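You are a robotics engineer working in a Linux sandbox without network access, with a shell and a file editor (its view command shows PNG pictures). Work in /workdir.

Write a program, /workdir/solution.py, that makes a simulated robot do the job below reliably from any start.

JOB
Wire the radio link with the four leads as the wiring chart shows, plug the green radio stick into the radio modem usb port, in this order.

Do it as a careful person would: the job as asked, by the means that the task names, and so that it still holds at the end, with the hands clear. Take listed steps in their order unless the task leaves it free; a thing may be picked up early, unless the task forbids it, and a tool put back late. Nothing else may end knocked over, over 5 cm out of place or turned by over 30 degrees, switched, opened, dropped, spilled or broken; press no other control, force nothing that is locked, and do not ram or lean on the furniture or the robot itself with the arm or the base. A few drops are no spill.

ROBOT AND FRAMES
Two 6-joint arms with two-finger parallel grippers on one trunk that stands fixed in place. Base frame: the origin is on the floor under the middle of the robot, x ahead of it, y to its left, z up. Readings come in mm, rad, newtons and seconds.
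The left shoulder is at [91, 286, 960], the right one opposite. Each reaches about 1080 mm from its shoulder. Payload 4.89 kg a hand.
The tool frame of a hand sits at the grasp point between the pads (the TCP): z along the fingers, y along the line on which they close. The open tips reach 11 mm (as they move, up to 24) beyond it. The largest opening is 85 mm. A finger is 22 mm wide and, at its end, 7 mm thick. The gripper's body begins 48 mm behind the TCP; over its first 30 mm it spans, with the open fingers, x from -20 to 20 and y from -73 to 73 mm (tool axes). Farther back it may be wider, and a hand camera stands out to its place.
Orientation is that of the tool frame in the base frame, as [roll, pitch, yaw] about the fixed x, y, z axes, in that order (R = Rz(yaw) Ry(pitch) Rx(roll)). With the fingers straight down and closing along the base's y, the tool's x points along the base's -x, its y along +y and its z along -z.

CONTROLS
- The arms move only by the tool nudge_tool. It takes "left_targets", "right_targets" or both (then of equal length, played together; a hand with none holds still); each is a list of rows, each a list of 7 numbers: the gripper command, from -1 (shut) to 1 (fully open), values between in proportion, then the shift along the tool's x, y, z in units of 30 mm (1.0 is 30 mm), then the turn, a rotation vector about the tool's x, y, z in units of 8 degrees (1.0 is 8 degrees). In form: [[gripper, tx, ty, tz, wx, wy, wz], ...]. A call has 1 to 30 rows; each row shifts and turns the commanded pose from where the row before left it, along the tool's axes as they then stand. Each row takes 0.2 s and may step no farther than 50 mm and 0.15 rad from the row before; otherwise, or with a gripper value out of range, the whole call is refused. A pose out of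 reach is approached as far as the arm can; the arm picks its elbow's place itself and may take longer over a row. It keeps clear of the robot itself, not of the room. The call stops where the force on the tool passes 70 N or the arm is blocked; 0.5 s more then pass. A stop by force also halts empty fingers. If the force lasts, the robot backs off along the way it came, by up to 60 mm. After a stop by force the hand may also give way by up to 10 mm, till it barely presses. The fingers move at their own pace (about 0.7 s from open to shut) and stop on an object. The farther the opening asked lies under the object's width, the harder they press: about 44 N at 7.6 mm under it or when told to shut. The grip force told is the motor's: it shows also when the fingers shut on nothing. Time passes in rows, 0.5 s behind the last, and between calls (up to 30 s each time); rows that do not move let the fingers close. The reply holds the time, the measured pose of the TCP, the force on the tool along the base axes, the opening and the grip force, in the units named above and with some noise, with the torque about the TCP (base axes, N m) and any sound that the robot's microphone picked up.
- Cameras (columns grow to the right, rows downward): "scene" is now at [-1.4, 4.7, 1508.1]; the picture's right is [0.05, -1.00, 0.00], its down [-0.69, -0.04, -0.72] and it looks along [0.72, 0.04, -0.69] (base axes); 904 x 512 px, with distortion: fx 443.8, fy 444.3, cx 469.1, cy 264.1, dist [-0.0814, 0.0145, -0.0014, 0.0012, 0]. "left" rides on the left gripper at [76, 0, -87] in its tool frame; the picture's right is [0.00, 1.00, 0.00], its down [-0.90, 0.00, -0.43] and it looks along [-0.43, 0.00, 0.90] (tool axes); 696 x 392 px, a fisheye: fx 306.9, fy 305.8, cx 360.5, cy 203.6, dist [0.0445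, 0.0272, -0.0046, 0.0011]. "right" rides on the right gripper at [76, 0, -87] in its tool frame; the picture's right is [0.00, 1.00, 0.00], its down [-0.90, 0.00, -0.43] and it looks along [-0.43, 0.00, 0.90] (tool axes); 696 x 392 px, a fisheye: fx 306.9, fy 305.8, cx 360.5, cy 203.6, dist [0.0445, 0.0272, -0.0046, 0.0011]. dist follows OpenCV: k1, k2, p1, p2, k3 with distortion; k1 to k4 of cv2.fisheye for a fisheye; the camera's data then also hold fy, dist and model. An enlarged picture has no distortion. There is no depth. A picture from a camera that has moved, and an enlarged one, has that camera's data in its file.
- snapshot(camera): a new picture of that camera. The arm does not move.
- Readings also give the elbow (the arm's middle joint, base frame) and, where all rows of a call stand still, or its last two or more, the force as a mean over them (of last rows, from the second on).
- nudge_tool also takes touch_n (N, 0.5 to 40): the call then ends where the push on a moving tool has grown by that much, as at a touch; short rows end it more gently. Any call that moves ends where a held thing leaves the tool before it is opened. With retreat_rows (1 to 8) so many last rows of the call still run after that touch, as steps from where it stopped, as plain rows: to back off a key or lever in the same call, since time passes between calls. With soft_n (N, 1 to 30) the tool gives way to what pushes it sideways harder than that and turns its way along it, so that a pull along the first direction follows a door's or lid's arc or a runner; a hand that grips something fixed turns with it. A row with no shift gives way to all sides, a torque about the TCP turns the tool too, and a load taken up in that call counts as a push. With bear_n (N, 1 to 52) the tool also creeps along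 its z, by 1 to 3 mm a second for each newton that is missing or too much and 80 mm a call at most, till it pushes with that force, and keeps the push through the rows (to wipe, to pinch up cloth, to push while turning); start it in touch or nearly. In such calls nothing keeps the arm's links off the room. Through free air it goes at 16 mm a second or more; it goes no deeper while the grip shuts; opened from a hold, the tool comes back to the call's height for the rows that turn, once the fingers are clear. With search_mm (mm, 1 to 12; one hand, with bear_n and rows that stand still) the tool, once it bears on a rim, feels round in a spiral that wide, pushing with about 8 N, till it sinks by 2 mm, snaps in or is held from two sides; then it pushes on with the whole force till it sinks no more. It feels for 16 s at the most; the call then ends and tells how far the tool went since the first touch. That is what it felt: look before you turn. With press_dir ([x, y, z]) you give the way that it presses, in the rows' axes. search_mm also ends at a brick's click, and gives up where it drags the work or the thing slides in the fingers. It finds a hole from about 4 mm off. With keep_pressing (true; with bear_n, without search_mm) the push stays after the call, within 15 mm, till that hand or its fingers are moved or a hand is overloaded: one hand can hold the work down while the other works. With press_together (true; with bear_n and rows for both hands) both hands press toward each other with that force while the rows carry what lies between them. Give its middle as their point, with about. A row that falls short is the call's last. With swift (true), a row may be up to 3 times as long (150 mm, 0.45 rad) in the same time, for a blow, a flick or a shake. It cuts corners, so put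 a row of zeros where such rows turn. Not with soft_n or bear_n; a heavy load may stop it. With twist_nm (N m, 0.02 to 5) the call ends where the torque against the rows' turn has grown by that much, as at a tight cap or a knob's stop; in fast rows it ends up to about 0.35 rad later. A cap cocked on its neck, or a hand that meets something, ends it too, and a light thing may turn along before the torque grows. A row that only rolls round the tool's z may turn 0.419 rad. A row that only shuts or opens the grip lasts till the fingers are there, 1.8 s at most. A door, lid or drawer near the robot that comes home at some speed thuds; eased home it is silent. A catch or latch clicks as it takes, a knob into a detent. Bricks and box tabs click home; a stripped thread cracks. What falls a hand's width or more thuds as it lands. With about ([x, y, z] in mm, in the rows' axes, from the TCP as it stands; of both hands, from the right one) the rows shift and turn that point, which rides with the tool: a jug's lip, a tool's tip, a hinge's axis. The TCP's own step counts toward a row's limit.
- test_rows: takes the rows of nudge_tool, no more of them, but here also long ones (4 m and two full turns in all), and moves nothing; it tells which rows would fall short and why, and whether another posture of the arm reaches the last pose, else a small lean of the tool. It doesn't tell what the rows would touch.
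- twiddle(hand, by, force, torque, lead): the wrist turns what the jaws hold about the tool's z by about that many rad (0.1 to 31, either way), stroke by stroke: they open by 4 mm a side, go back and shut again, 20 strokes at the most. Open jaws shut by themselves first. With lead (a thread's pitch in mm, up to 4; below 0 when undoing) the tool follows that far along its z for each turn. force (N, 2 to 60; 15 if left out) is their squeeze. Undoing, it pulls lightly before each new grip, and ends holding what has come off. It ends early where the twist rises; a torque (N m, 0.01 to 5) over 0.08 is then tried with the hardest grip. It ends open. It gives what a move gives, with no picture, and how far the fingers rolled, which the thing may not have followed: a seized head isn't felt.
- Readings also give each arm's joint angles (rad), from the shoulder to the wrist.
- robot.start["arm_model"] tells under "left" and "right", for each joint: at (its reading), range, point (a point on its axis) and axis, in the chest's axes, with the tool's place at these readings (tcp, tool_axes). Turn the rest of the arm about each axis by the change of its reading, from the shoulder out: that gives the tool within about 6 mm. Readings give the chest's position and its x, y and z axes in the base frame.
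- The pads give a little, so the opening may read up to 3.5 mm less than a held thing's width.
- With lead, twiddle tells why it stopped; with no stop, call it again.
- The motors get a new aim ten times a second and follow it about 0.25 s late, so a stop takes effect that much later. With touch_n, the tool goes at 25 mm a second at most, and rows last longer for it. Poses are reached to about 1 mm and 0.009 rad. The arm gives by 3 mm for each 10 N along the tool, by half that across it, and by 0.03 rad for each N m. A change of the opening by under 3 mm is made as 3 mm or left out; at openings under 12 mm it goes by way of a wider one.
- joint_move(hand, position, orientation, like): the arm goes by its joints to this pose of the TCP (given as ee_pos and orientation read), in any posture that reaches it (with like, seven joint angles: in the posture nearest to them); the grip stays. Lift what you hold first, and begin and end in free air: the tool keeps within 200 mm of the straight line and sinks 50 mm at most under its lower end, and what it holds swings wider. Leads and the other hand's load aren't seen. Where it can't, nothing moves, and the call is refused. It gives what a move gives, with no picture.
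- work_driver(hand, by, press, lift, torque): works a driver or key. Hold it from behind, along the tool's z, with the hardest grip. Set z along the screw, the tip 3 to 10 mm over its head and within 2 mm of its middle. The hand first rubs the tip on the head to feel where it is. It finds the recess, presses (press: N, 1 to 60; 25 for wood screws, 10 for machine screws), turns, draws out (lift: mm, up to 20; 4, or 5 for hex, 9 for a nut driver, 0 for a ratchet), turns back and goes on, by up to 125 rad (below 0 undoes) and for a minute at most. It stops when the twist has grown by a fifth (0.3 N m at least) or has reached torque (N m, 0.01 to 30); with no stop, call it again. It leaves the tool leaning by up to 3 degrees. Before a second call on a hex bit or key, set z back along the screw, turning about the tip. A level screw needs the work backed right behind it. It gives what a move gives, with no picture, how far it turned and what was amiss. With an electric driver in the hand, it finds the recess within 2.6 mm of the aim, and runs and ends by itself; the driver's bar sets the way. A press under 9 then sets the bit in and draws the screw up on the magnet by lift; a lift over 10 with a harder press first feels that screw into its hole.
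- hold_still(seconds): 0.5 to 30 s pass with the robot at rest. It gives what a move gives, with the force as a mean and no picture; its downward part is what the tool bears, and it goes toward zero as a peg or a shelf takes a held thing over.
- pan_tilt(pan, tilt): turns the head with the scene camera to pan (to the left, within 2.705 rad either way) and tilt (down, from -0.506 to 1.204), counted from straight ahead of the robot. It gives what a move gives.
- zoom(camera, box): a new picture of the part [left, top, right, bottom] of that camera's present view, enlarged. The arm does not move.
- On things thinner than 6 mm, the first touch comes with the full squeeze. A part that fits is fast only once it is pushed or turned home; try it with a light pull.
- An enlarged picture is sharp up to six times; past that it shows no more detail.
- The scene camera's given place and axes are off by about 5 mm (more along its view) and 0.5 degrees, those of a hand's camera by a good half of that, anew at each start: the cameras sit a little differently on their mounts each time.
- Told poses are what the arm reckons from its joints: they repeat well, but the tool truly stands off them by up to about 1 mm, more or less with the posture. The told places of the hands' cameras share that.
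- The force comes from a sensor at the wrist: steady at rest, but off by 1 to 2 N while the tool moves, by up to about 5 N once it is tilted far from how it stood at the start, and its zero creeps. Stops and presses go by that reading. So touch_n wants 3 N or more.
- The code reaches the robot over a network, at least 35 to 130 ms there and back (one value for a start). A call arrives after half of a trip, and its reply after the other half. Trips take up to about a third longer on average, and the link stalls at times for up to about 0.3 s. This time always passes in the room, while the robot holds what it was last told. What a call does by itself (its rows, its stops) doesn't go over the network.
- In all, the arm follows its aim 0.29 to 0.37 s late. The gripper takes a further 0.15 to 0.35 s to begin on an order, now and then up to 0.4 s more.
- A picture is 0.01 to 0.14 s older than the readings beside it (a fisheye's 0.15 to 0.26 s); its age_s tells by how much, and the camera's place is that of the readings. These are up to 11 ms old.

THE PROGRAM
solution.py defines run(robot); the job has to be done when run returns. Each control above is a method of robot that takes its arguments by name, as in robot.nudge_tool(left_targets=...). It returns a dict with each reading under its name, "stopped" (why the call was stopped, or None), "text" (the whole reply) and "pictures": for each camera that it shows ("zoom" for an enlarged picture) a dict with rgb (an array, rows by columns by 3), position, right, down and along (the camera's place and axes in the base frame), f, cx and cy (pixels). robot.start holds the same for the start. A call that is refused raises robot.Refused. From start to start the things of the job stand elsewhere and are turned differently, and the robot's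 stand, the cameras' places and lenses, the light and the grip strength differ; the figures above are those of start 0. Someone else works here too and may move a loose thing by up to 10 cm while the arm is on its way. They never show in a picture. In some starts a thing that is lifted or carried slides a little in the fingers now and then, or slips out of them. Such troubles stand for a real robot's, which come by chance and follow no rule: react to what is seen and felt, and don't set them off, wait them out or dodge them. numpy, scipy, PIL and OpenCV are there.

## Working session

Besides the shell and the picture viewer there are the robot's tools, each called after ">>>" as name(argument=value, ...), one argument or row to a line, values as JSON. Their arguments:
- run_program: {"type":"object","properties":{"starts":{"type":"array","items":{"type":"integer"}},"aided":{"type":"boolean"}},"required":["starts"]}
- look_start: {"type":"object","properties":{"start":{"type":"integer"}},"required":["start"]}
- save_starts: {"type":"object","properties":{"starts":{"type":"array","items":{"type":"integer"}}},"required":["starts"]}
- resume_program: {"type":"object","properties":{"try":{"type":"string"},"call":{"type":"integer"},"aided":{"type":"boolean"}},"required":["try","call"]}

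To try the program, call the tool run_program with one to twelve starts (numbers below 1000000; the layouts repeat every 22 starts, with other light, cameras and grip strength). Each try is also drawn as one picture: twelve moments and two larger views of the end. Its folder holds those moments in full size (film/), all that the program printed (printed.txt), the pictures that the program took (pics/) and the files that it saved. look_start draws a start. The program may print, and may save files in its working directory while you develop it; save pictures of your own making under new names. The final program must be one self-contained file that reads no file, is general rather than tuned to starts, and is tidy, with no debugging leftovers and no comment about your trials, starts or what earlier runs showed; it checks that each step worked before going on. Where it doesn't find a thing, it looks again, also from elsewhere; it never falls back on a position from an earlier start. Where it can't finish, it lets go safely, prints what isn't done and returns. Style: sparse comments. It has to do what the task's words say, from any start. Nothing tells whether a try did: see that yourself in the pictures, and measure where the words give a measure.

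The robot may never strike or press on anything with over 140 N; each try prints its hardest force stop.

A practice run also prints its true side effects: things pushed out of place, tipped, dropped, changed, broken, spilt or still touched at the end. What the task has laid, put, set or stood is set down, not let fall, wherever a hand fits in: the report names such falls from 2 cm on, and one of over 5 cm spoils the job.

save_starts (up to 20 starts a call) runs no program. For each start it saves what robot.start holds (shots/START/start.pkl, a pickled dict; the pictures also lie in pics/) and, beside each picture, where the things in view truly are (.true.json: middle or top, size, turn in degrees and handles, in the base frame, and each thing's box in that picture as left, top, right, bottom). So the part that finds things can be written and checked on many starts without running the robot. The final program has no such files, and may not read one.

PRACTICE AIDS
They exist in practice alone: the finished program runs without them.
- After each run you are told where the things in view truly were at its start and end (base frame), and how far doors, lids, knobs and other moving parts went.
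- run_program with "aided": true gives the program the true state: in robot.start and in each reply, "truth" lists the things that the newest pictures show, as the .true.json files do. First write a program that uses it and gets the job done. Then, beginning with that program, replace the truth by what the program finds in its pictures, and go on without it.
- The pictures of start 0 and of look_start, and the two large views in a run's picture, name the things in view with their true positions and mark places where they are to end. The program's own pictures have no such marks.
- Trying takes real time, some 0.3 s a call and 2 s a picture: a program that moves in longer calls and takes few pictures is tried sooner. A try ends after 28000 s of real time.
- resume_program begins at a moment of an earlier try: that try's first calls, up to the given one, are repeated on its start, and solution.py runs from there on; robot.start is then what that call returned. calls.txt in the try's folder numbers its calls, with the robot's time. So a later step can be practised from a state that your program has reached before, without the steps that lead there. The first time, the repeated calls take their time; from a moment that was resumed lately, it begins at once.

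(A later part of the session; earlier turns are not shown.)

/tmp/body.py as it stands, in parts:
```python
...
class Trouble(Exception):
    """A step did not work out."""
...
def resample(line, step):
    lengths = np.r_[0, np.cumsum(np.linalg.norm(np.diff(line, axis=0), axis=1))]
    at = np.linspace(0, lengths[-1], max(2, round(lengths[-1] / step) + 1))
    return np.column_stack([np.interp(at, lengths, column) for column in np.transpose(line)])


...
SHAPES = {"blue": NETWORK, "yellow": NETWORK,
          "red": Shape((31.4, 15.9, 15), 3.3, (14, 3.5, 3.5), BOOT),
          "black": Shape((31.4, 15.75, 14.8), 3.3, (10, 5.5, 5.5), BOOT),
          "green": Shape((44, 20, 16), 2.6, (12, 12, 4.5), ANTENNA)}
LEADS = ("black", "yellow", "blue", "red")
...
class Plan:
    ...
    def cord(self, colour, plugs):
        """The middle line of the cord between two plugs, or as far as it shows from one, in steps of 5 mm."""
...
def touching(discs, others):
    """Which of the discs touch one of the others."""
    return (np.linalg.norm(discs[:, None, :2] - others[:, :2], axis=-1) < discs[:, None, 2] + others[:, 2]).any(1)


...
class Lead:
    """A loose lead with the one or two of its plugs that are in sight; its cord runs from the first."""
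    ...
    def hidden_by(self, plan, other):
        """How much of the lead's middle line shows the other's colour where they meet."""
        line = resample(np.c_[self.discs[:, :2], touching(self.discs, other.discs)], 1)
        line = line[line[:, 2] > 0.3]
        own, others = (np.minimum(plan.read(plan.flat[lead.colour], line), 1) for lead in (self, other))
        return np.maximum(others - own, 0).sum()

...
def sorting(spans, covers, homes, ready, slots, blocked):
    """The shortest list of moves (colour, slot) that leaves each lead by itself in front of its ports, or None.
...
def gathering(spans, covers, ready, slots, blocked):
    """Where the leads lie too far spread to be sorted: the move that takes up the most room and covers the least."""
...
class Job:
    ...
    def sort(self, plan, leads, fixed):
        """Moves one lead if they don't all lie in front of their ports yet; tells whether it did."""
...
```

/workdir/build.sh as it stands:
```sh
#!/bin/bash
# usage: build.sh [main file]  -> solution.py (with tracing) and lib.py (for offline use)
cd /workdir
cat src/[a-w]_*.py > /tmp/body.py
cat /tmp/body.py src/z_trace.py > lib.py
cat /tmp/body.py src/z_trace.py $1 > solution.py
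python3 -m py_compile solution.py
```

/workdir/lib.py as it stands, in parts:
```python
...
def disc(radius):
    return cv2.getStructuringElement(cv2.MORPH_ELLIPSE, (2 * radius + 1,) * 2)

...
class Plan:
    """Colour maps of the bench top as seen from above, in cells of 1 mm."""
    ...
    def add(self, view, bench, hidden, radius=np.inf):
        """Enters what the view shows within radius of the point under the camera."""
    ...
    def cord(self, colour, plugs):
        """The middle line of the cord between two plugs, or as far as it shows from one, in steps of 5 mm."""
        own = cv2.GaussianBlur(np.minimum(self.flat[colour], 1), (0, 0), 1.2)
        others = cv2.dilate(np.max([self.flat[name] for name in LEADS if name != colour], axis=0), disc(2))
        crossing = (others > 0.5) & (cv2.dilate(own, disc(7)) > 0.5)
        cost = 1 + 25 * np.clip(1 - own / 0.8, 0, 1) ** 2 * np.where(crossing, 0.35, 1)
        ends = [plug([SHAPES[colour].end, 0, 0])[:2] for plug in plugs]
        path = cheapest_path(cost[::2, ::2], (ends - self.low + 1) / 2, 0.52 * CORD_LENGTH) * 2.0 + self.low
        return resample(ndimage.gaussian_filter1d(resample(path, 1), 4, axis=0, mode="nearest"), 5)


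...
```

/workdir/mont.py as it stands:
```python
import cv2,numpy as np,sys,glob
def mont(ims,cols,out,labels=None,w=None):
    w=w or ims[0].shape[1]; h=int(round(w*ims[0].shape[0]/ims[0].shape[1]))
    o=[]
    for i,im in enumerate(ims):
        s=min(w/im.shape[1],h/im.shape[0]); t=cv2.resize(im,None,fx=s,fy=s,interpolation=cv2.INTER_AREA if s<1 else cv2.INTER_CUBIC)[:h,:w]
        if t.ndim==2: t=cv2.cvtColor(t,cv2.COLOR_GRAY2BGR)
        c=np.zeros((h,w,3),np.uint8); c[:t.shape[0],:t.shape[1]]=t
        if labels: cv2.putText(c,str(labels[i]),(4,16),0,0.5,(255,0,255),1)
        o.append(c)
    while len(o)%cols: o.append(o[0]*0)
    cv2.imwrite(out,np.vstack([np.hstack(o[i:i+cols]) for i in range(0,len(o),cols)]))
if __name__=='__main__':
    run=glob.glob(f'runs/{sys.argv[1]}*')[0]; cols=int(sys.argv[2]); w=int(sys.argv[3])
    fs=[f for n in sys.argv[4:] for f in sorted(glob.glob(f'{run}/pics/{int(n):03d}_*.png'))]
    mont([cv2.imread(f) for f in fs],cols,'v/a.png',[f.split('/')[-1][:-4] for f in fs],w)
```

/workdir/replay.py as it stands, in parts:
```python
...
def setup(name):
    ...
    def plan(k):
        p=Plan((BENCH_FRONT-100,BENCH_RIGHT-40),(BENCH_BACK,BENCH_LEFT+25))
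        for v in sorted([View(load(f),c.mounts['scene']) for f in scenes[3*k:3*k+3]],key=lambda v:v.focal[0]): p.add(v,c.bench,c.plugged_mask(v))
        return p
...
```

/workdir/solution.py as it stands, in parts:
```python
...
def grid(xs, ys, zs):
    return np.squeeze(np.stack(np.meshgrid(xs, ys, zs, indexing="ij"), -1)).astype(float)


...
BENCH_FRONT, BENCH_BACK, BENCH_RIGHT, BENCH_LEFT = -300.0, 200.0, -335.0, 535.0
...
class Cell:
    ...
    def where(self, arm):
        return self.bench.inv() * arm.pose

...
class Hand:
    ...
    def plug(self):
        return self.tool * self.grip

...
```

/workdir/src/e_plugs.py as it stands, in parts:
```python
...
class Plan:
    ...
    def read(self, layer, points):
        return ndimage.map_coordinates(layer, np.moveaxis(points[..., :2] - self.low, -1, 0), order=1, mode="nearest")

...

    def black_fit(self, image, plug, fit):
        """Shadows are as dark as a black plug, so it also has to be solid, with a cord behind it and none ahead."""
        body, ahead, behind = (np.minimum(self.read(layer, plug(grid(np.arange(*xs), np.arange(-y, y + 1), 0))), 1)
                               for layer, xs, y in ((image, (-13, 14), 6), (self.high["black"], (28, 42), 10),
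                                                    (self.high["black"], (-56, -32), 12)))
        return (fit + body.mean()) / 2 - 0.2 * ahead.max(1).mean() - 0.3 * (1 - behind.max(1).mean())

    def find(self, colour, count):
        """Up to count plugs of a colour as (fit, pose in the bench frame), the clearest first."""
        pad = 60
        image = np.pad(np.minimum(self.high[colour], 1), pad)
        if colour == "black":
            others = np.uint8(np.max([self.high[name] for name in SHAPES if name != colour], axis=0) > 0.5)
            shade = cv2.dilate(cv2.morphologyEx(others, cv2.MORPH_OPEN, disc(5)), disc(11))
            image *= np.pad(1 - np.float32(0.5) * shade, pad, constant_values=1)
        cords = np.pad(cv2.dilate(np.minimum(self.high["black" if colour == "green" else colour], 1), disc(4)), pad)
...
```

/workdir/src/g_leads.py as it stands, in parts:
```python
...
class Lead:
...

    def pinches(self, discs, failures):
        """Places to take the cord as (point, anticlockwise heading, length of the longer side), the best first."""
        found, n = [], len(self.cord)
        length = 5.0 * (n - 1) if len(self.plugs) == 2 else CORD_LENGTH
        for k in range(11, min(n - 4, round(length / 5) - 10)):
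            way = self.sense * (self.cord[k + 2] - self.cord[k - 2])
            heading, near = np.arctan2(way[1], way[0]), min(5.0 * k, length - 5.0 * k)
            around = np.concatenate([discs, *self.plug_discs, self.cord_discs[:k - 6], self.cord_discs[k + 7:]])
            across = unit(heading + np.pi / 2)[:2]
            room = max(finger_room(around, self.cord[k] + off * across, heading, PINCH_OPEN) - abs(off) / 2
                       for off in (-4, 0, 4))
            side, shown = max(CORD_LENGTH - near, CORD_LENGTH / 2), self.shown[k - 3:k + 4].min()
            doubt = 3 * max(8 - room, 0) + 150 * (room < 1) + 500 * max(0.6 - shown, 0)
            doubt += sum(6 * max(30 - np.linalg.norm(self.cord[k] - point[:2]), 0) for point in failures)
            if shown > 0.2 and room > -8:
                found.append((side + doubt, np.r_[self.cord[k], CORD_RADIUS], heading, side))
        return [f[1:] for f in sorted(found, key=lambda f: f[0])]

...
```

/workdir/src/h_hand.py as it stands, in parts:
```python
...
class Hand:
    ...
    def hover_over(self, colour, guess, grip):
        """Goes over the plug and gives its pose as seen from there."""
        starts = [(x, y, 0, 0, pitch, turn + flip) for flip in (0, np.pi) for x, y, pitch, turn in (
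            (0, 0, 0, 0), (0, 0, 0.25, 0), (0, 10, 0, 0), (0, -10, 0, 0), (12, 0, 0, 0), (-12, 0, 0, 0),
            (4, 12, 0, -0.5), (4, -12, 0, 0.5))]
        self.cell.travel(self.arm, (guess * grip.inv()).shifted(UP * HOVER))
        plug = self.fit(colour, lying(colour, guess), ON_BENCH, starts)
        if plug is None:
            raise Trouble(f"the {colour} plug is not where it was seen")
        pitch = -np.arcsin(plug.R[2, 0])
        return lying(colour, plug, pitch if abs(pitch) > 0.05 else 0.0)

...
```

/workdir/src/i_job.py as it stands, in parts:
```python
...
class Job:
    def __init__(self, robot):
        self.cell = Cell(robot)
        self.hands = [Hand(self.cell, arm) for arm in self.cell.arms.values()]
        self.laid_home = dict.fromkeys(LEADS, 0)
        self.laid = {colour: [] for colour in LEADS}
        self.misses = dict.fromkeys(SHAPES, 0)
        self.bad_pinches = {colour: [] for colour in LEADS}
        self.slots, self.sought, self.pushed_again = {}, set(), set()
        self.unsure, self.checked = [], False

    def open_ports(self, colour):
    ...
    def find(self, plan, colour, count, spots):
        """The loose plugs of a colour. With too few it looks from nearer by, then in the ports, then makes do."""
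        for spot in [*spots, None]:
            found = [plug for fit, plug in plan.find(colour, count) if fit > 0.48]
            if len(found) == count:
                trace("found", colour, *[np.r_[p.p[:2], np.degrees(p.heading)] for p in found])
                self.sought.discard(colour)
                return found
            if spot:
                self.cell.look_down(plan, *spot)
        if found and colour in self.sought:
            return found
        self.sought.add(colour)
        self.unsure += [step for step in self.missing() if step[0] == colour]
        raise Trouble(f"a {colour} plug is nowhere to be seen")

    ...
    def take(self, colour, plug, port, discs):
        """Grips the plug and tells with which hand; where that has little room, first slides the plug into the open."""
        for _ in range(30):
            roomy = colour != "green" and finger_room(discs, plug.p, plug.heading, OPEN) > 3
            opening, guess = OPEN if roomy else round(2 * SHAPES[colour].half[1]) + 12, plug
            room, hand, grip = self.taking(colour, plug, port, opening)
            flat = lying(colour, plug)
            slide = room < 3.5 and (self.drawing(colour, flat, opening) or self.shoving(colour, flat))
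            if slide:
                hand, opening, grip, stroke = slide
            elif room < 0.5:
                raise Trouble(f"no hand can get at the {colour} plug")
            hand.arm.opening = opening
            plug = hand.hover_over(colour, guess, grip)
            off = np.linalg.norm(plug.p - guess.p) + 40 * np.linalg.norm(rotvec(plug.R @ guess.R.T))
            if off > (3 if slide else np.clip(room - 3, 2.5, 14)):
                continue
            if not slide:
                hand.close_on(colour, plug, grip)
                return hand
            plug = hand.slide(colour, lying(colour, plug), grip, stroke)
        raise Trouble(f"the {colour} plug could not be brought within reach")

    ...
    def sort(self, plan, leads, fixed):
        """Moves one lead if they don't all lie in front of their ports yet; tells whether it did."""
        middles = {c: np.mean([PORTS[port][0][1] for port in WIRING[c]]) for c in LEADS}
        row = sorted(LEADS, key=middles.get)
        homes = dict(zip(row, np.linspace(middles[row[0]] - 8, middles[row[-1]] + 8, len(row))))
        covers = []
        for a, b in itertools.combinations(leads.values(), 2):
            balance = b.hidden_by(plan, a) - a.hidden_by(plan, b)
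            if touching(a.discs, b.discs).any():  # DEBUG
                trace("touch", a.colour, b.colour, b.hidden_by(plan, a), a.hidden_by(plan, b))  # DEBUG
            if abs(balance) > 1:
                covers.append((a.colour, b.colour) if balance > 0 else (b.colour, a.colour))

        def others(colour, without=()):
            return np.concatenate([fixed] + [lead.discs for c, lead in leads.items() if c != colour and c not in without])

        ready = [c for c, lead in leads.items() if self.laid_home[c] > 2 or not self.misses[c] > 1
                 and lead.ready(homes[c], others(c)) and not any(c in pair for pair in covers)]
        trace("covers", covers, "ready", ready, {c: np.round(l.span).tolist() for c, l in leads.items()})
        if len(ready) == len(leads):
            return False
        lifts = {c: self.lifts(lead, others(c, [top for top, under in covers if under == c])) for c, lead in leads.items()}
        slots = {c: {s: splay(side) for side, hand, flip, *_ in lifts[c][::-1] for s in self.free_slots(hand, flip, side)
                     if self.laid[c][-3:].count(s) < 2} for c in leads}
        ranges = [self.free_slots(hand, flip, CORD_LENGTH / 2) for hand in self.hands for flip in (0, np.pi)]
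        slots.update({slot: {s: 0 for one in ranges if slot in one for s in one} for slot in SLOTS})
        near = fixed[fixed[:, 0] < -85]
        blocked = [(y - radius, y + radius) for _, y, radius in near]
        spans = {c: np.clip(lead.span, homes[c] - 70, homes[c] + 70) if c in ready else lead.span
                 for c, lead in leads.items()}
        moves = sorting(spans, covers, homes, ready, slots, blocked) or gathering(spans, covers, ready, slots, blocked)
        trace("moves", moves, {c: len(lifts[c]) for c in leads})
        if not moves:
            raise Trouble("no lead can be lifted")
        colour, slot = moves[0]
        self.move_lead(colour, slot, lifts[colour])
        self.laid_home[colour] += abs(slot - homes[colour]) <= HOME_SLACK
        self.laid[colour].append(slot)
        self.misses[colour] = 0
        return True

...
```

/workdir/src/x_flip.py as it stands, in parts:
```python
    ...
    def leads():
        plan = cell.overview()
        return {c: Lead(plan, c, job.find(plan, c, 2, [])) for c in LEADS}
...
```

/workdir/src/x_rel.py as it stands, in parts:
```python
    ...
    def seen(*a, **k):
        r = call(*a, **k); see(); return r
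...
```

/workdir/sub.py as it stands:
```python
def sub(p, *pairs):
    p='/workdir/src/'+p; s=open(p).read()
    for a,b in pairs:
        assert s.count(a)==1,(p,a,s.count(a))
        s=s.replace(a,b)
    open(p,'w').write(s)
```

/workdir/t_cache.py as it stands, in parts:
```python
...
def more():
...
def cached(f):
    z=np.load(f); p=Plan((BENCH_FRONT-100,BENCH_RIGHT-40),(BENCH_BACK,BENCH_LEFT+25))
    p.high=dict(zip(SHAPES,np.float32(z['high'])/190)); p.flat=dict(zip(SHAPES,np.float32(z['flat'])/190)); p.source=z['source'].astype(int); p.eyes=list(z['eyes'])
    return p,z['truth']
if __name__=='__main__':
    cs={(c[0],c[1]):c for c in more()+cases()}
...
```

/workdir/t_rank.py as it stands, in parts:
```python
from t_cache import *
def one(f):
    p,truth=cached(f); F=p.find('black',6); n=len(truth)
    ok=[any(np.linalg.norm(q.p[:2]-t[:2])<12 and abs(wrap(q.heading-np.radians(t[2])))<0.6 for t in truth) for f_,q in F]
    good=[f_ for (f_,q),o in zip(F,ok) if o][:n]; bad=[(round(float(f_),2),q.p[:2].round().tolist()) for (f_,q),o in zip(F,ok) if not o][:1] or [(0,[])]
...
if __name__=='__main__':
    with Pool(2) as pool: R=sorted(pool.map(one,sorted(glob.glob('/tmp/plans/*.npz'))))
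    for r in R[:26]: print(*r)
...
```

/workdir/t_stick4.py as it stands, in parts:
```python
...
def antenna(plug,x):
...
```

View /workdir/v/a.png

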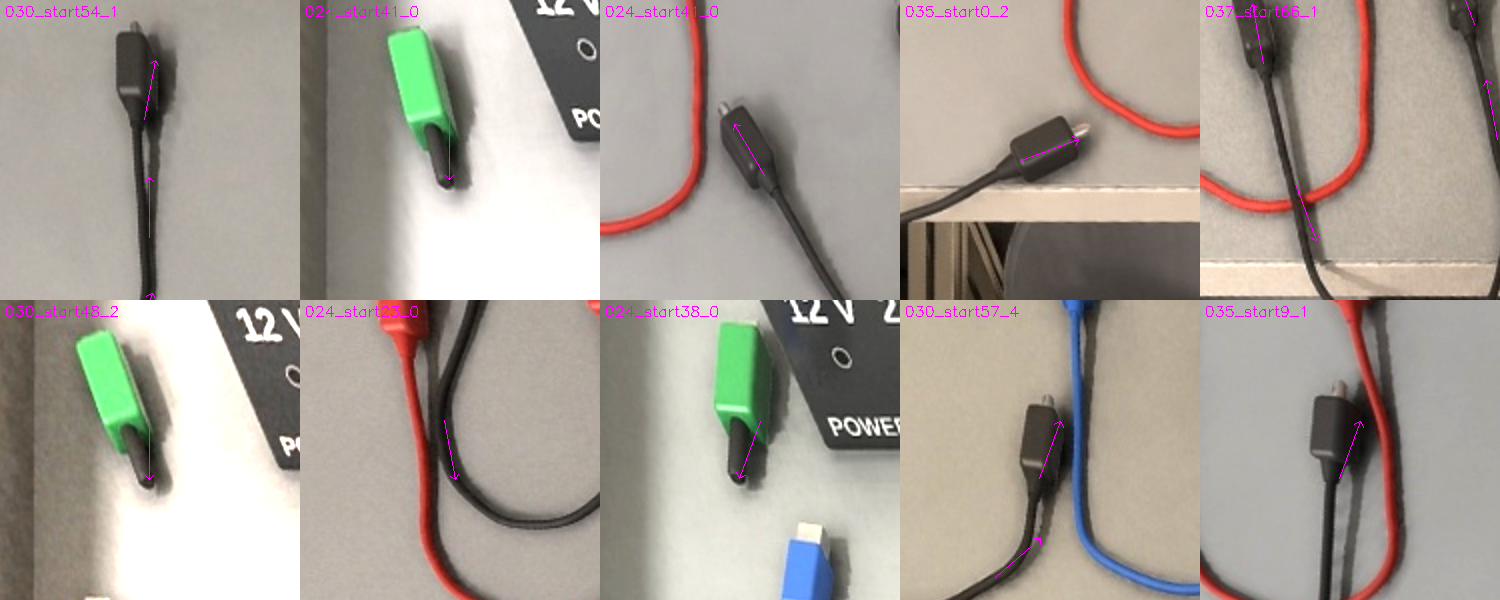

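```bash
cd /workdir; cat > /tmp/e.py <<'E'
from sub import sub
s=open('src/e_plugs.py').read(); a=s.index('    def black_fit'); b=s.index('    def find(self')
s=s[:a]+'''    def black_fit(self, image, plug, fit):
        """Shadows are as dark as a black plug, so it also has to be solid, end a cord and not be the stick's antenna."""
        def strip(layer, back, front, half):
            return np.minimum(self.read(layer, plug(grid(np.arange(back, front), np.arange(-half, half + 1), 0))), 1)

        ahead, behind = (strip(self.high["black"], *zone).max(1) for zone in ((20, 42, 10), (-56, -32, 12)))
        doubt = 0.2 * ahead.min() + 0.3 * (1 - behind.mean()) + 0.25 * strip(self.high["green"], -36, -14, 12).max(1).mean()
        return (fit + strip(image, -13, 14, 6).mean()) / 2 - doubt

'''+s[b:]
open('src/e_plugs.py','w').write(s)
E
python3 - <<'E'
exec(open('/tmp/e.py').read())
E
./build.sh; cp old/final_037.py solution.py; export OMP_NUM_THREADS=1 OPENBLAS_NUM_THREADS=1; python3 t_rank.py | sed -n '5,20p;27p'
```

```text
-0.03 035_start0_2 [0.82, 0.57] 0.6 [-262.0, 394.0]
0.02 035_start0_3 [0.82, 0.57] 0.55 [-261.0, 393.0]
0.11 037_start66_1 [0.78, 0.73] 0.62 [-281.0, 122.0]
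0.13 035_start1_0 [0.83, 0.74] 0.61 [-173.0, 161.0]
0.14 024_start23_0 [0.81, 0.81] 0.67 [-173.0, 162.0]
0.14 037_start66_0 [0.78, 0.75] 0.61 [-280.0, 122.0]
0.16 020_start9_0 [0.81, 0.59] 0.43 [-207.0, 33.0]
0.16 035_start9_0 [0.81, 0.58] 0.42 [-207.0, 33.0]
0.16 035_start9_1 [0.81, 0.58] 0.42 [-207.0, 33.0]
0.17 035_start1_1 [0.83, 0.78] 0.61 [-173.0, 161.0]
0.18 030_start57_4 [0.82, 0.66] 0.48 [-259.0, 224.0]
0.21 030_start53_2 [0.76, 0.68] 0.47 [-265.0, 322.0]
0.22 035_start0_0 [0.76, 0.75] 0.53 [-280.0, 123.0]
0.22 035_start0_1 [0.76, 0.75] 0.53 [-280.0, 123.0]
0.23 037_start75_0 [0.81, 0.72] 0.49 [-287.0, 133.0]
0.24 020_start0_0 [0.76, 0.76] 0.52 [-280.0, 123.0]
290 [0.1935 0.32   0.38  ] [0.42, 0.43, 0.43, 0.43, 0.57, 0.57, 0.58, 0.58, 0.58, 0.59] [0.53, 0.53, 0.53, 0.53, 0.53, 0.53, 0.53, 0.53, 0.54, 0.54, 0.54, 0.55, 0.55, 0.55, 0.58, 0.6, 0.61, 0.61, 0.61, 0.62, 0.67, 0.74, 0.75, 0.75, 0.76]
```

```bash
cd /workdir; cat > /tmp/e.py <<'E'
s=open('src/e_plugs.py').read(); a=s.index('        def strip(layer'); b=s.index('    def find(self')
s=s[:a]+'''        def strip(layer, back, front, half, off_bench=0.0):
            points = plug(grid(np.arange(back, front), np.arange(-half, half + 1), 0))
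            return np.where(points[..., 0] < BENCH_FRONT + 2, off_bench, np.minimum(self.read(layer, points), 1))

        ahead, behind = (strip(self.high["black"], *zone, 0.7).max(1) for zone in ((20, 42, 10), (-56, -32, 12)))
        green = strip(self.high["green"], -36, -14, 12).max(1)
        doubt = 0.11 * (ahead.min() + ahead.mean()) + 0.3 * (1 - behind.mean()) + 0.25 * green.mean()
        return (fit + strip(image, -13, 14, 6).mean()) / 2 - doubt

'''+s[b:]
open('src/e_plugs.py','w').write(s)
E
python3 /tmp/e.py; ./build.sh; cp old/final_037.py solution.py; export OMP_NUM_THREADS=1 OPENBLAS_NUM_THREADS=1; python3 t_rank.py | sed -n '5,16p;27p'
```

```text
0.14 024_start23_0 [0.79, 0.74] 0.6 [-173.0, 162.0]
0.16 020_start9_0 [0.81, 0.57] 0.41 [-207.0, 33.0]
0.16 035_start9_0 [0.81, 0.56] 0.4 [-207.0, 33.0]
0.16 035_start9_1 [0.81, 0.56] 0.4 [-207.0, 33.0]
0.2 030_start57_4 [0.81, 0.6] 0.4 [-259.0, 224.0]
0.2 035_start1_0 [0.77, 0.74] 0.54 [-173.0, 161.0]
0.22 020_start15_0 [0.84, 0.74] 0.52 [13.0, 438.0]
0.22 030_start53_2 [0.74, 0.64] 0.42 [-265.0, 322.0]
0.23 020_start15_8 [0.8, 0.73] 0.5 [14.0, 440.0]
0.23 035_start1_1 [0.77, 0.77] 0.54 [-173.0, 161.0]
0.24 037_start66_1 [0.76, 0.71] 0.47 [-281.0, 122.0]
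0.26 037_start67_0 [0.82, 0.78] 0.52 [-171.0, 165.0]
290 [0.249 0.34  0.4  ] [0.4, 0.41, 0.41, 0.41, 0.55, 0.56, 0.56, 0.57, 0.6, 0.64] [0.46, 0.47, 0.48, 0.48, 0.48, 0.49, 0.49, 0.49, 0.5, 0.5, 0.5, 0.51, 0.51, 0.51, 0.52, 0.52, 0.52, 0.53, 0.54, 0.54, 0.6, 0.7, 0.7, 0.71, 0.71]
```

```bash
cd /workdir; cat > t_tmp.py <<'E'
from t_cache import *
def one(f):
    p,truth=cached(f); out=[]
    for c,n in (('blue',2),('yellow',2),('red',2),('green',1)):
        F=[round(float(x[0]),2) for x in p.find(c,n+1)]+[0]*3; out.append((round(F[n-1]-F[n],2),c,os.path.basename(f)[:-4],F[:n+1]))
    return out
if __name__=='__main__':
    with Pool(2) as pool: R=sum(pool.map(one,sorted(glob.glob('/tmp/plans/*.npz'))),[])
    for c in ('blue','yellow','red'): print(*sorted(r for r in R if r[1]==c)[:5],sep='\n')
    G=[r for r in R if r[1]=='green']; print(np.histogram([r[3][0] for r in G],[-1,0.01,0.48,0.6,0.7,1])[0], sorted({(r[2].rsplit('_',1)[0],r[3][0]) for r in G if 0.35<r[3][0]<0.62})[:20])
E
export OMP_NUM_THREADS=1 OPENBLAS_NUM_THREADS=1; python3 t_tmp.py; grep -c "^transfer" runs/03[05]_*/log.txt | awk -F: '{printf "%s ",$2}'
```

```text
(0.14, 'blue', '024_start35_0', [0.89, 0.55, 0.41])
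(0.15, 'blue', '035_start13_0', [0.9, 0.57, 0.42])
(0.16, 'blue', '035_start13_1', [0.89, 0.58, 0.42])
(0.17, 'blue', '030_start57_0', [0.89, 0.58, 0.41])
(0.2, 'blue', '030_start57_1', [0.89, 0.59, 0.39])
(0.33, 'yellow', '037_start66_2', [0.86, 0.82, 0.49])
(0.38, 'yellow', '024_start39_0', [0.88, 0.86, 0.48])
(0.39, 'yellow', '024_start23_0', [0.83, 0.81, 0.42])
(0.4, 'yellow', '030_start48_1', [0.87, 0.81, 0.41])
(0.4, 'yellow', '030_start48_4', [0.88, 0.81, 0.41])
(0.32, 'red', '035_start1_3', [0.89, 0.72, 0.4])
(0.33, 'red', '035_start1_4', [0.89, 0.73, 0.4])
(0.34, 'red', '035_start1_2', [0.89, 0.73, 0.39])
(0.4, 'red', '030_start62_2', [0.94, 0.79, 0.39])
(0.42, 'red', '035_start9_2', [0.91, 0.86, 0.44])
[134  19   5   0 132] [('020_start15', 0.48), ('020_start15', 0.52), ('030_start45', 0.38), ('035_start1', 0.4), ('035_start1', 0.43), ('035_start1', 0.44), ('037_start67', 0.4)]
8 9 9 8 8 7 7 10 7 8 8 8 9 8 10 7 10 6 9 8 8 7 8 9 
```

```bash
cd /workdir; cat > /tmp/e.py <<'E'
from sub import sub
sub('i_job.py',('''            found = [plug for fit, plug in plan.find(colour, count) if fit > 0.48]
            if len(found) == count:
''','''            ranked = [(0.2 * sum(np.linalg.norm(plug.p - p) < 15 for p in phantoms) - fit, plug)
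                      for fit, plug in plan.find(colour, count + len(phantoms)) if fit > 0.48]
            found = [plug for _, plug in sorted(ranked, key=lambda r: r[0])[:count]]
            if len(found) == count:
'''),
('''then in the ports, then makes do."""
''','''then in the ports, then makes do."""
        phantoms = self.phantoms[colour]
'''),
('''            plug = hand.hover_over(colour, guess, grip)
''','''            plug = hand.hover_over(colour, guess, grip)
            if plug is None:
                self.phantoms[colour].append(guess.p)
                raise Trouble(f"the {colour} plug is not where it was seen")
'''),
('''        self.bad_pinches = {colour: [] for colour in LEADS}
''','''        self.bad_pinches = {colour: [] for colour in LEADS}
        self.phantoms = {colour: [] for colour in SHAPES}
'''),
('''        self.unsure, self.checked = [], False
''','''        self.unsure, self.checked, self.gathered = [], False, 0
'''),
('''        if len(ready) == len(leads):
            return False
''','''        if len(ready) == len(leads) or self.gathered > 3 or sum(map(len, self.laid.values())) > 24:
            self.gathered = 0
            return False
'''),
('''        moves = sorting(spans, covers, homes, ready, slots, blocked) or gathering(spans, covers, ready, slots, blocked)
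''','''        moves = sorting(spans, covers, homes, ready, slots, blocked)
        self.gathered = 0 if moves else self.gathered + 1
        moves = moves or gathering(spans, covers, ready, slots, blocked)
'''),
('''"""Moves one lead if they don't all lie in front of their ports yet; tells whether it did."""''',
 '''"""Moves one lead if they don't all lie in front of their ports yet and that gets on; tells whether it did."""'''))
sub('h_hand.py',('''        """Goes over the plug and gives its pose as seen from there."""''','''        """Goes over the plug and gives its pose as seen from there, or None."""'''),
('''        if plug is None:
            raise Trouble(f"the {colour} plug is not where it was seen")
        pitch''','''        if plug is None:
            return None
        pitch'''))
E
python3 - <<'E'
exec(open('/tmp/e.py').read())
E
./build.sh; python3 replay.py 037_start66 7 | cut -c1-260
```

```text
0 | 036_ | covers [(red, black)] ready [] {black: [30, 155], yellow: [-285, -146], blue: [297, 481], red: [91, 215]} | moves [(yellow, -30), (red, -180), (blue, 450), (black, 290), (yellow, 150), (blue, 0)] {black: 4, yellow: 4, blue: 2, red: 4} | transfer yel
1 | 056_ | covers [(red, black)] ready [] {black: [30, 155], yellow: [-84, 18], blue: [297, 481], red: [91, 215]} | moves [(red, -180), (blue, 450), (black, 290), (yellow, 150), (blue, 0)] {black: 4, yellow: 4, blue: 2, red: 4} | transfer red -180 left [-270.6
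2 | 075_ | covers [] ready [] {black: [11, 189], yellow: [-84, 16], blue: [297, 481], red: [-213, -90]} | moves [(red, -160), (blue, 450), (black, 310), (yellow, 150), (blue, 0)] {black: 4, yellow: 4, blue: 2, red: 4} | transfer red -160 left [-271.4 -170 2.4]
3 | 093_ | covers [] ready [] {black: [11, 189], yellow: [-84, 17], blue: [297, 481], red: [-216, -97]} | moves [(red, -160), (blue, 450), (black, 310), (yellow, 150), (blue, 0)] {black: 4, yellow: 4, blue: 2, red: 4} | transfer red -160 left [-271.7 -157.2 2.
4 | 111_ | covers [] ready [red] {black: [11, 189], yellow: [-84, 16], blue: [297, 481], red: [-225, -104]} | moves [(blue, 450), (black, 310), (yellow, 150), (blue, 0)] {black: 4, yellow: 4, blue: 2, red: 4} | transfer blue 450 left [-205.8 457.2 2.4] 1700 0
5 | 129_ | covers [] ready [red] {black: [11, 189], yellow: [-84, 17], blue: [397, 512], red: [-223, -104]} | moves [(black, 310), (yellow, 150), (blue, 0)] {black: 4, yellow: 4, blue: 2, red: 4} | transfer black 310 left [-266.7 174.5 2.4] 1750 0
6 | 146_ | covers [] ready [black, red] {black: [241, 368], yellow: [-84, 16], blue: [397, 512], red: [-223, -105]} | moves [(yellow, 150), (blue, 0)] {black: 2, yellow: 4, blue: 2, red: 4} | transfer yellow 150 left [-273.5 -30.5 2.4] 1750 0
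```

```bash
cd /workdir; cat > t_tmp.py <<'E'
from t_cache import *
from mont import mont
def one(f):
    p,truth=cached(f); out=[]
    L={c:Lead(p,c,[q for fit,q in p.find(c,2)]) for c in LEADS}; k=L['black']
    for c in LEADS[1:]:
        t=touching(L[c].discs,k.discs)
        if t.any():
            l=L[c]; line=resample(np.c_[l.discs[:,:2],t],1); line=line[line[:,2]>0.3]
            gap=(1-np.minimum(p.read(p.flat[c],line),1)); at=line[gap.argmax(),:2] if len(line) else l.discs[t][0,:2]
            im=np.pad(cv2.imread(f[:-3]+'jpg'),((50,50),(50,50),(0,0))); i,j=np.int32(at-p.low+50); cr=im[i-40:i+40,j-40:j+40][::-1,::-1]
            out.append((os.path.basename(f)[:-4].replace('start',''),c,round(float(l.hidden_by(p,k)),1),round(float(k.hidden_by(p,l)),1),round(float(gap.sum()),1),np.uint8(np.clip(cr*170.0/np.median(cr),0,255))))
    return out
if __name__=='__main__':
    with Pool(2) as pool: R=sum(pool.map(one,sorted(glob.glob('/tmp/plans/*_0.npz'))),[])
    R.sort(key=lambda r:r[2]-r[3]); print(len(R))
    mont([r[5] for r in R],9,'v/a.png',[f'{r[0][:-2]} {r[2]}/{r[3]}/{r[4]}' for r in R],175)
E
export OMP_NUM_THREADS=1 OPENBLAS_NUM_THREADS=1; python3 t_tmp.py
```

```text
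30
```

View /workdir/v/a.png

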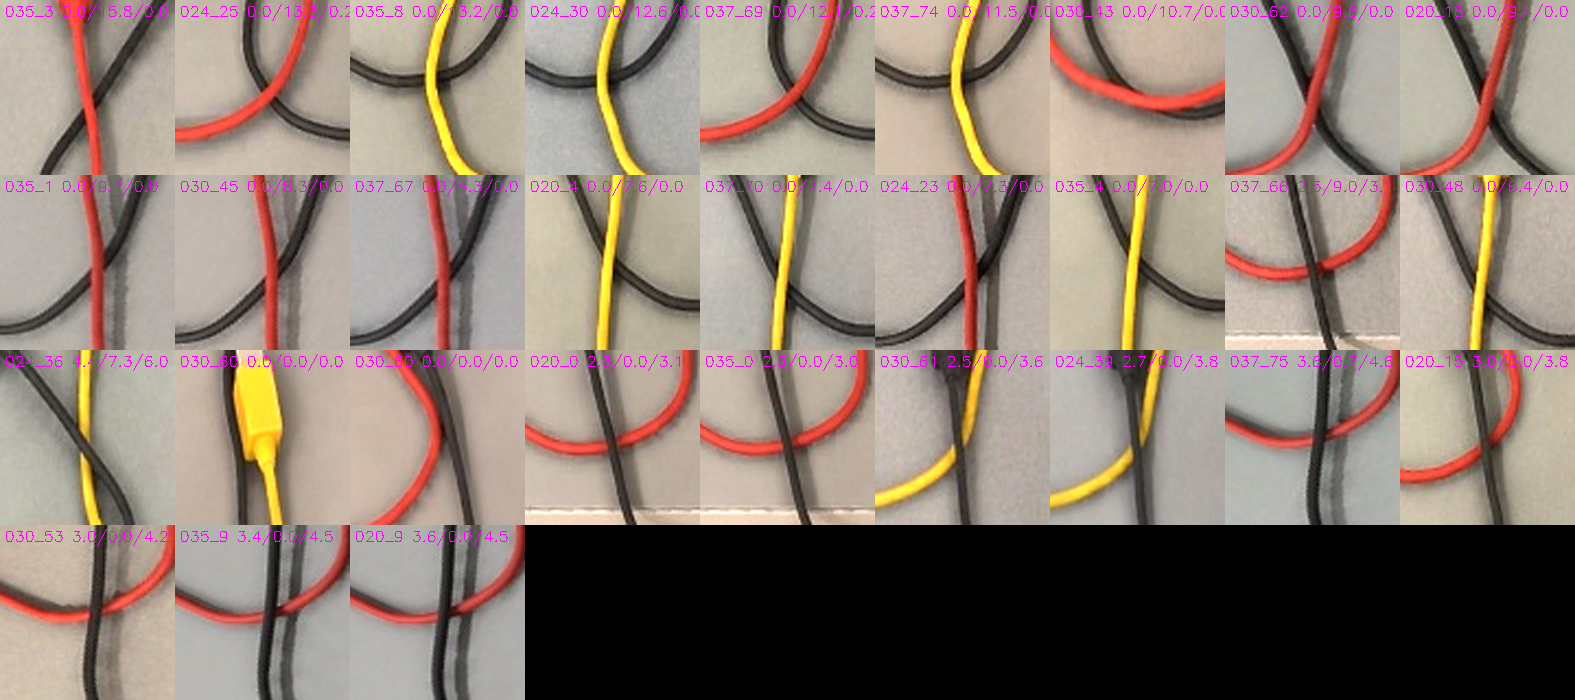

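```bash
cd /workdir; cat > /tmp/e.py <<'E'
from sub import sub
sub('g_leads.py',('''    def pinches(self, discs, failures):
''','''    def lies_under(self, plan, other):
        """The black lead's line may follow its shadow, so a gap in a coloured cord counts for more."""
        hidden, hides = self.hidden_by(plan, other), other.hidden_by(plan, self)
        return hidden > 1 > hides if self.colour == "black" else hidden > 1 + hides * (other.colour != "black")

    def pinches(self, discs, failures):
'''))
s=open('src/i_job.py').read(); a=s.index('        covers = []\n'); b=s.index('\n        def others(colour')
s=s[:a]+'''        covers = [(top, under) for top, under in itertools.permutations(leads, 2)
                  if leads[under].lies_under(plan, leads[top])]
'''+s[b:]
open('src/i_job.py','w').write(s)
E
python3 - <<'E'
exec(open('/tmp/e.py').read())
E
./build.sh; python3 replay.py 037_start66 2 | cut -c1-260; python3 replay.py 024_start36 1 | cut -c1-260;  python3 replay.py 037_start70 1 | cut -c1-260; python3 final.py; ./build.sh
```

```text
0 | 036_ | covers [(black, red)] ready [] {black: [30, 155], yellow: [-285, -146], blue: [297, 481], red: [91, 215]} | moves [(blue, -80)] {black: 0, yellow: 4, blue: 2, red: 4} | transfer blue -80 left [-205.8 457.2 2.4] 1700 0
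1 | 056_ | covers [(black, red)] ready [] {black: [30, 155], yellow: [-84, 18], blue: [297, 481], red: [91, 215]} | moves [(blue, -250)] {black: 0, yellow: 4, blue: 2, red: 4} | transfer blue -250 left [-205.7 457.3 2.4] 1700 0
0 | 037_ | covers [(black, yellow)] ready [] {black: [-123, 63], yellow: [-205, -86], blue: [236, 371], red: [73, 210]} | moves [(black, 450), (blue, 0), (black, 310), (red, 450), (yellow, 150), (red, -160)] {black: 4, yellow: 4, blue: 4, red: 4} | transfer bl
0 | 036_ | covers [(yellow, black), (blue, red)] ready [] {black: [-117, 35], yellow: [-147, -23], blue: [135, 285], red: [112, 238]} | moves [(yellow, 450), (black, -250), (blue, -20), (black, 310), (red, -160), (yellow, 150)] {black: 4, yellow: 4, blue: 4, r
unused global _
unused global _
unused global _
undefined set()
1680 lines; over 125: []
[]
```

```bash
cd /workdir; cat > t_tmp.py <<'E'
from replay import *
job,plan,scenes=setup('037_start66'); p=plan(0)
L={c:Lead(p,c,[q for fit,q in p.find(c,2)]) for c in LEADS}; k=L['black']
print([(q.p[:2],round(np.degrees(q.heading))) for q in k.plugs],len(k.cord)*5)
print([(int(x),int(y),round(float(s),1)) for (x,y),s in zip(k.cord[::2],k.shown[::2])])
P=k.pinches(np.concatenate([L[c].discs for c in LEADS[1:]]),[]); print([(a[:2].round().tolist(),round(np.degrees(b)),c) for a,b,c in P])
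E
python3 t_tmp.py
```

```text
[(array([-173.,   43.]), 20), (array([-191.,  146.]), 10)] 285
[(-196, 35, 1.0), (-187, 38, 1.0), (-177, 41, 1.0), (-167, 43, 0.9), (-159, 49, 1.0), (-154, 57, 0.1), (-154, 67, 0.0), (-154, 77, 0.0), (-154, 87, 0.4), (-163, 90, 1.0), (-173, 89, 0.9), (-183, 89, 0.9), (-192, 90, 0.7), (-202, 89, 0.8), (-212, 89, 1.0), (-222, 89, 1.0), (-232, 89, 1.0), (-242, 89, 0.8), (-252, 92, 0.9), (-260, 98, 0.3), (-267, 105, 0.4), (-271, 114, 0.2), (-274, 123, 1.0), (-266, 129, 1.0), (-256, 131, 1.0), (-246, 134, 1.0), (-236, 136, 1.0), (-227, 138, 1.0), (-217, 140, 1.0)]
[]
```

```bash
cd /workdir; cat > /tmp/e.py <<'E'
from sub import sub
sub('e_plugs.py',('''        ends = [plug([SHAPES[colour].end, 0, 0])[:2] for plug in plugs]
''','''        if colour == "black":  # beside the other cords lie their shadows, and over the floor it doesn't show
            cost = np.where(self.points[..., 0] < BENCH_FRONT + 2, 4, cost + 2 * (cv2.dilate(others, disc(6)) > 0.5))
        ends = [plug([SHAPES[colour].end, 0, 0])[:2] for plug in plugs]
'''))
E
cp lib.py lib_old.py
python3 - <<'E'
exec(open('/tmp/e.py').read())
E
./build.sh; cat > t_tmp.py <<'E'
from t_cache import *
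import lib_old
from mont import mont
def one(f):
    p,truth=cached(f)
    if len(truth)<2: return None
    P=[q for fit,q in p.find('black',2)]; new=p.cord('black',P); old=lib_old.Plan.cord(p,'black',P)
    d=np.linalg.norm(new[:,None]-old,axis=-1); d=max(d.min(0).max(),d.min(1).max())
    sh=p.read(ndimage.maximum_filter(np.minimum(p.flat['black'],1),3),new); miss=5*((sh<0.3)&(new[:,0]>BENCH_FRONT+3)).sum()
    im=cv2.imread(f[:-3]+'jpg'); im=np.uint8(np.clip(im*150.0/np.median(im[150:380]),0,255))
    for c,col in ((old,(255,255,0)),(new,(255,0,255))):
        for q in c: cv2.circle(im,tuple(np.int32(q-p.low)[::-1]),1,col,-1)
    j=int(np.clip(new[:,1].mean()-p.low[1],150,im.shape[1]-150))
    return d,os.path.basename(f)[:-4].replace('start',''),5*len(old)-5,5*len(new)-5,miss,im[40:340,j-150:j+150][::-1,::-1].copy()
if __name__=='__main__':
    with Pool(2) as pool: R=[r for r in pool.map(one,sorted(glob.glob('/tmp/plans/*.npz'))) if r]
    print(len(R),'changed',sum(r[0]>8 for r in R),'len',np.percentile([r[3] for r in R],[0,2,50,98,100]))
    R.sort(key=lambda r:-max(r[0],abs(r[3]-340)/2,r[4])); S=[];seen=set()
    for r in R:
        if r[1].rsplit('_',1)[0] not in seen: S.append(r); seen.add(r[1].rsplit('_',1)[0])
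    mont([r[5] for r in S[:15]],5,'v/a.png',[f'{r[1]} {r[2]}>{r[3]} m{r[4]}' for r in S],300)
E
export OMP_NUM_THREADS=1 OPENBLAS_NUM_THREADS=1; time python3 t_tmp.py
```

```text
245 changed 15 len [325. 325. 335. 345. 350.]
real	1m20.812s
user	2m31.005s
sys	0m7.584s
```

View /workdir/v/a.png

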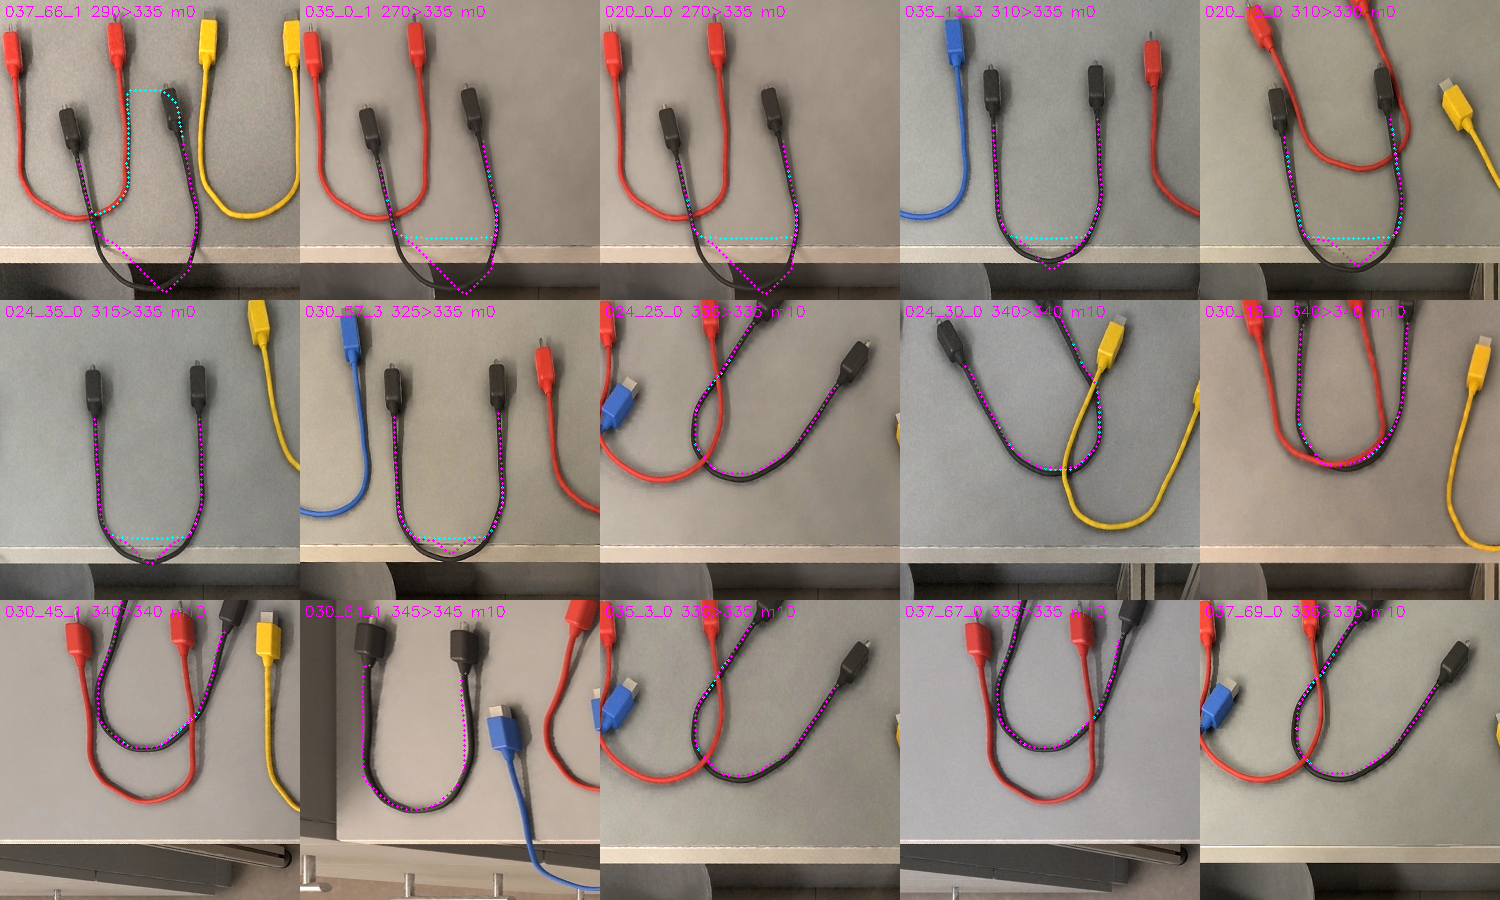

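```bash
cd /workdir; python3 replay.py 037_start66 1 | cut -c1-360; python3 replay.py 024_start35 1 | cut -c1-360; ./build.sh
```

```text
0 | 036_ | covers [(black, red)] ready [] {black: [19, 155], yellow: [-285, -146], blue: [297, 481], red: [91, 215]} | moves [(blue, 450), (black, 300), (blue, 0), (yellow, 450), (red, -160), (yellow, 150)] {black: 4, yellow: 4, blue: 2, red: 4} | transfer blue 450 left [-205.8 457.2 2.4] 1700 0
0 | 037_ | covers [(red, blue)] ready [] {black: [-47, 74], yellow: [-223, -89], blue: [173, 300], red: [187, 320]} | moves [(yellow, 450), (red, -160), (blue, 140), (black, 300), (blue, 0), (yellow, 150)] {black: 4, yellow: 4, blue: 4, red: 2} | transfer yellow 450 left [-235.8 -184.8 2.4] 1750 0
```

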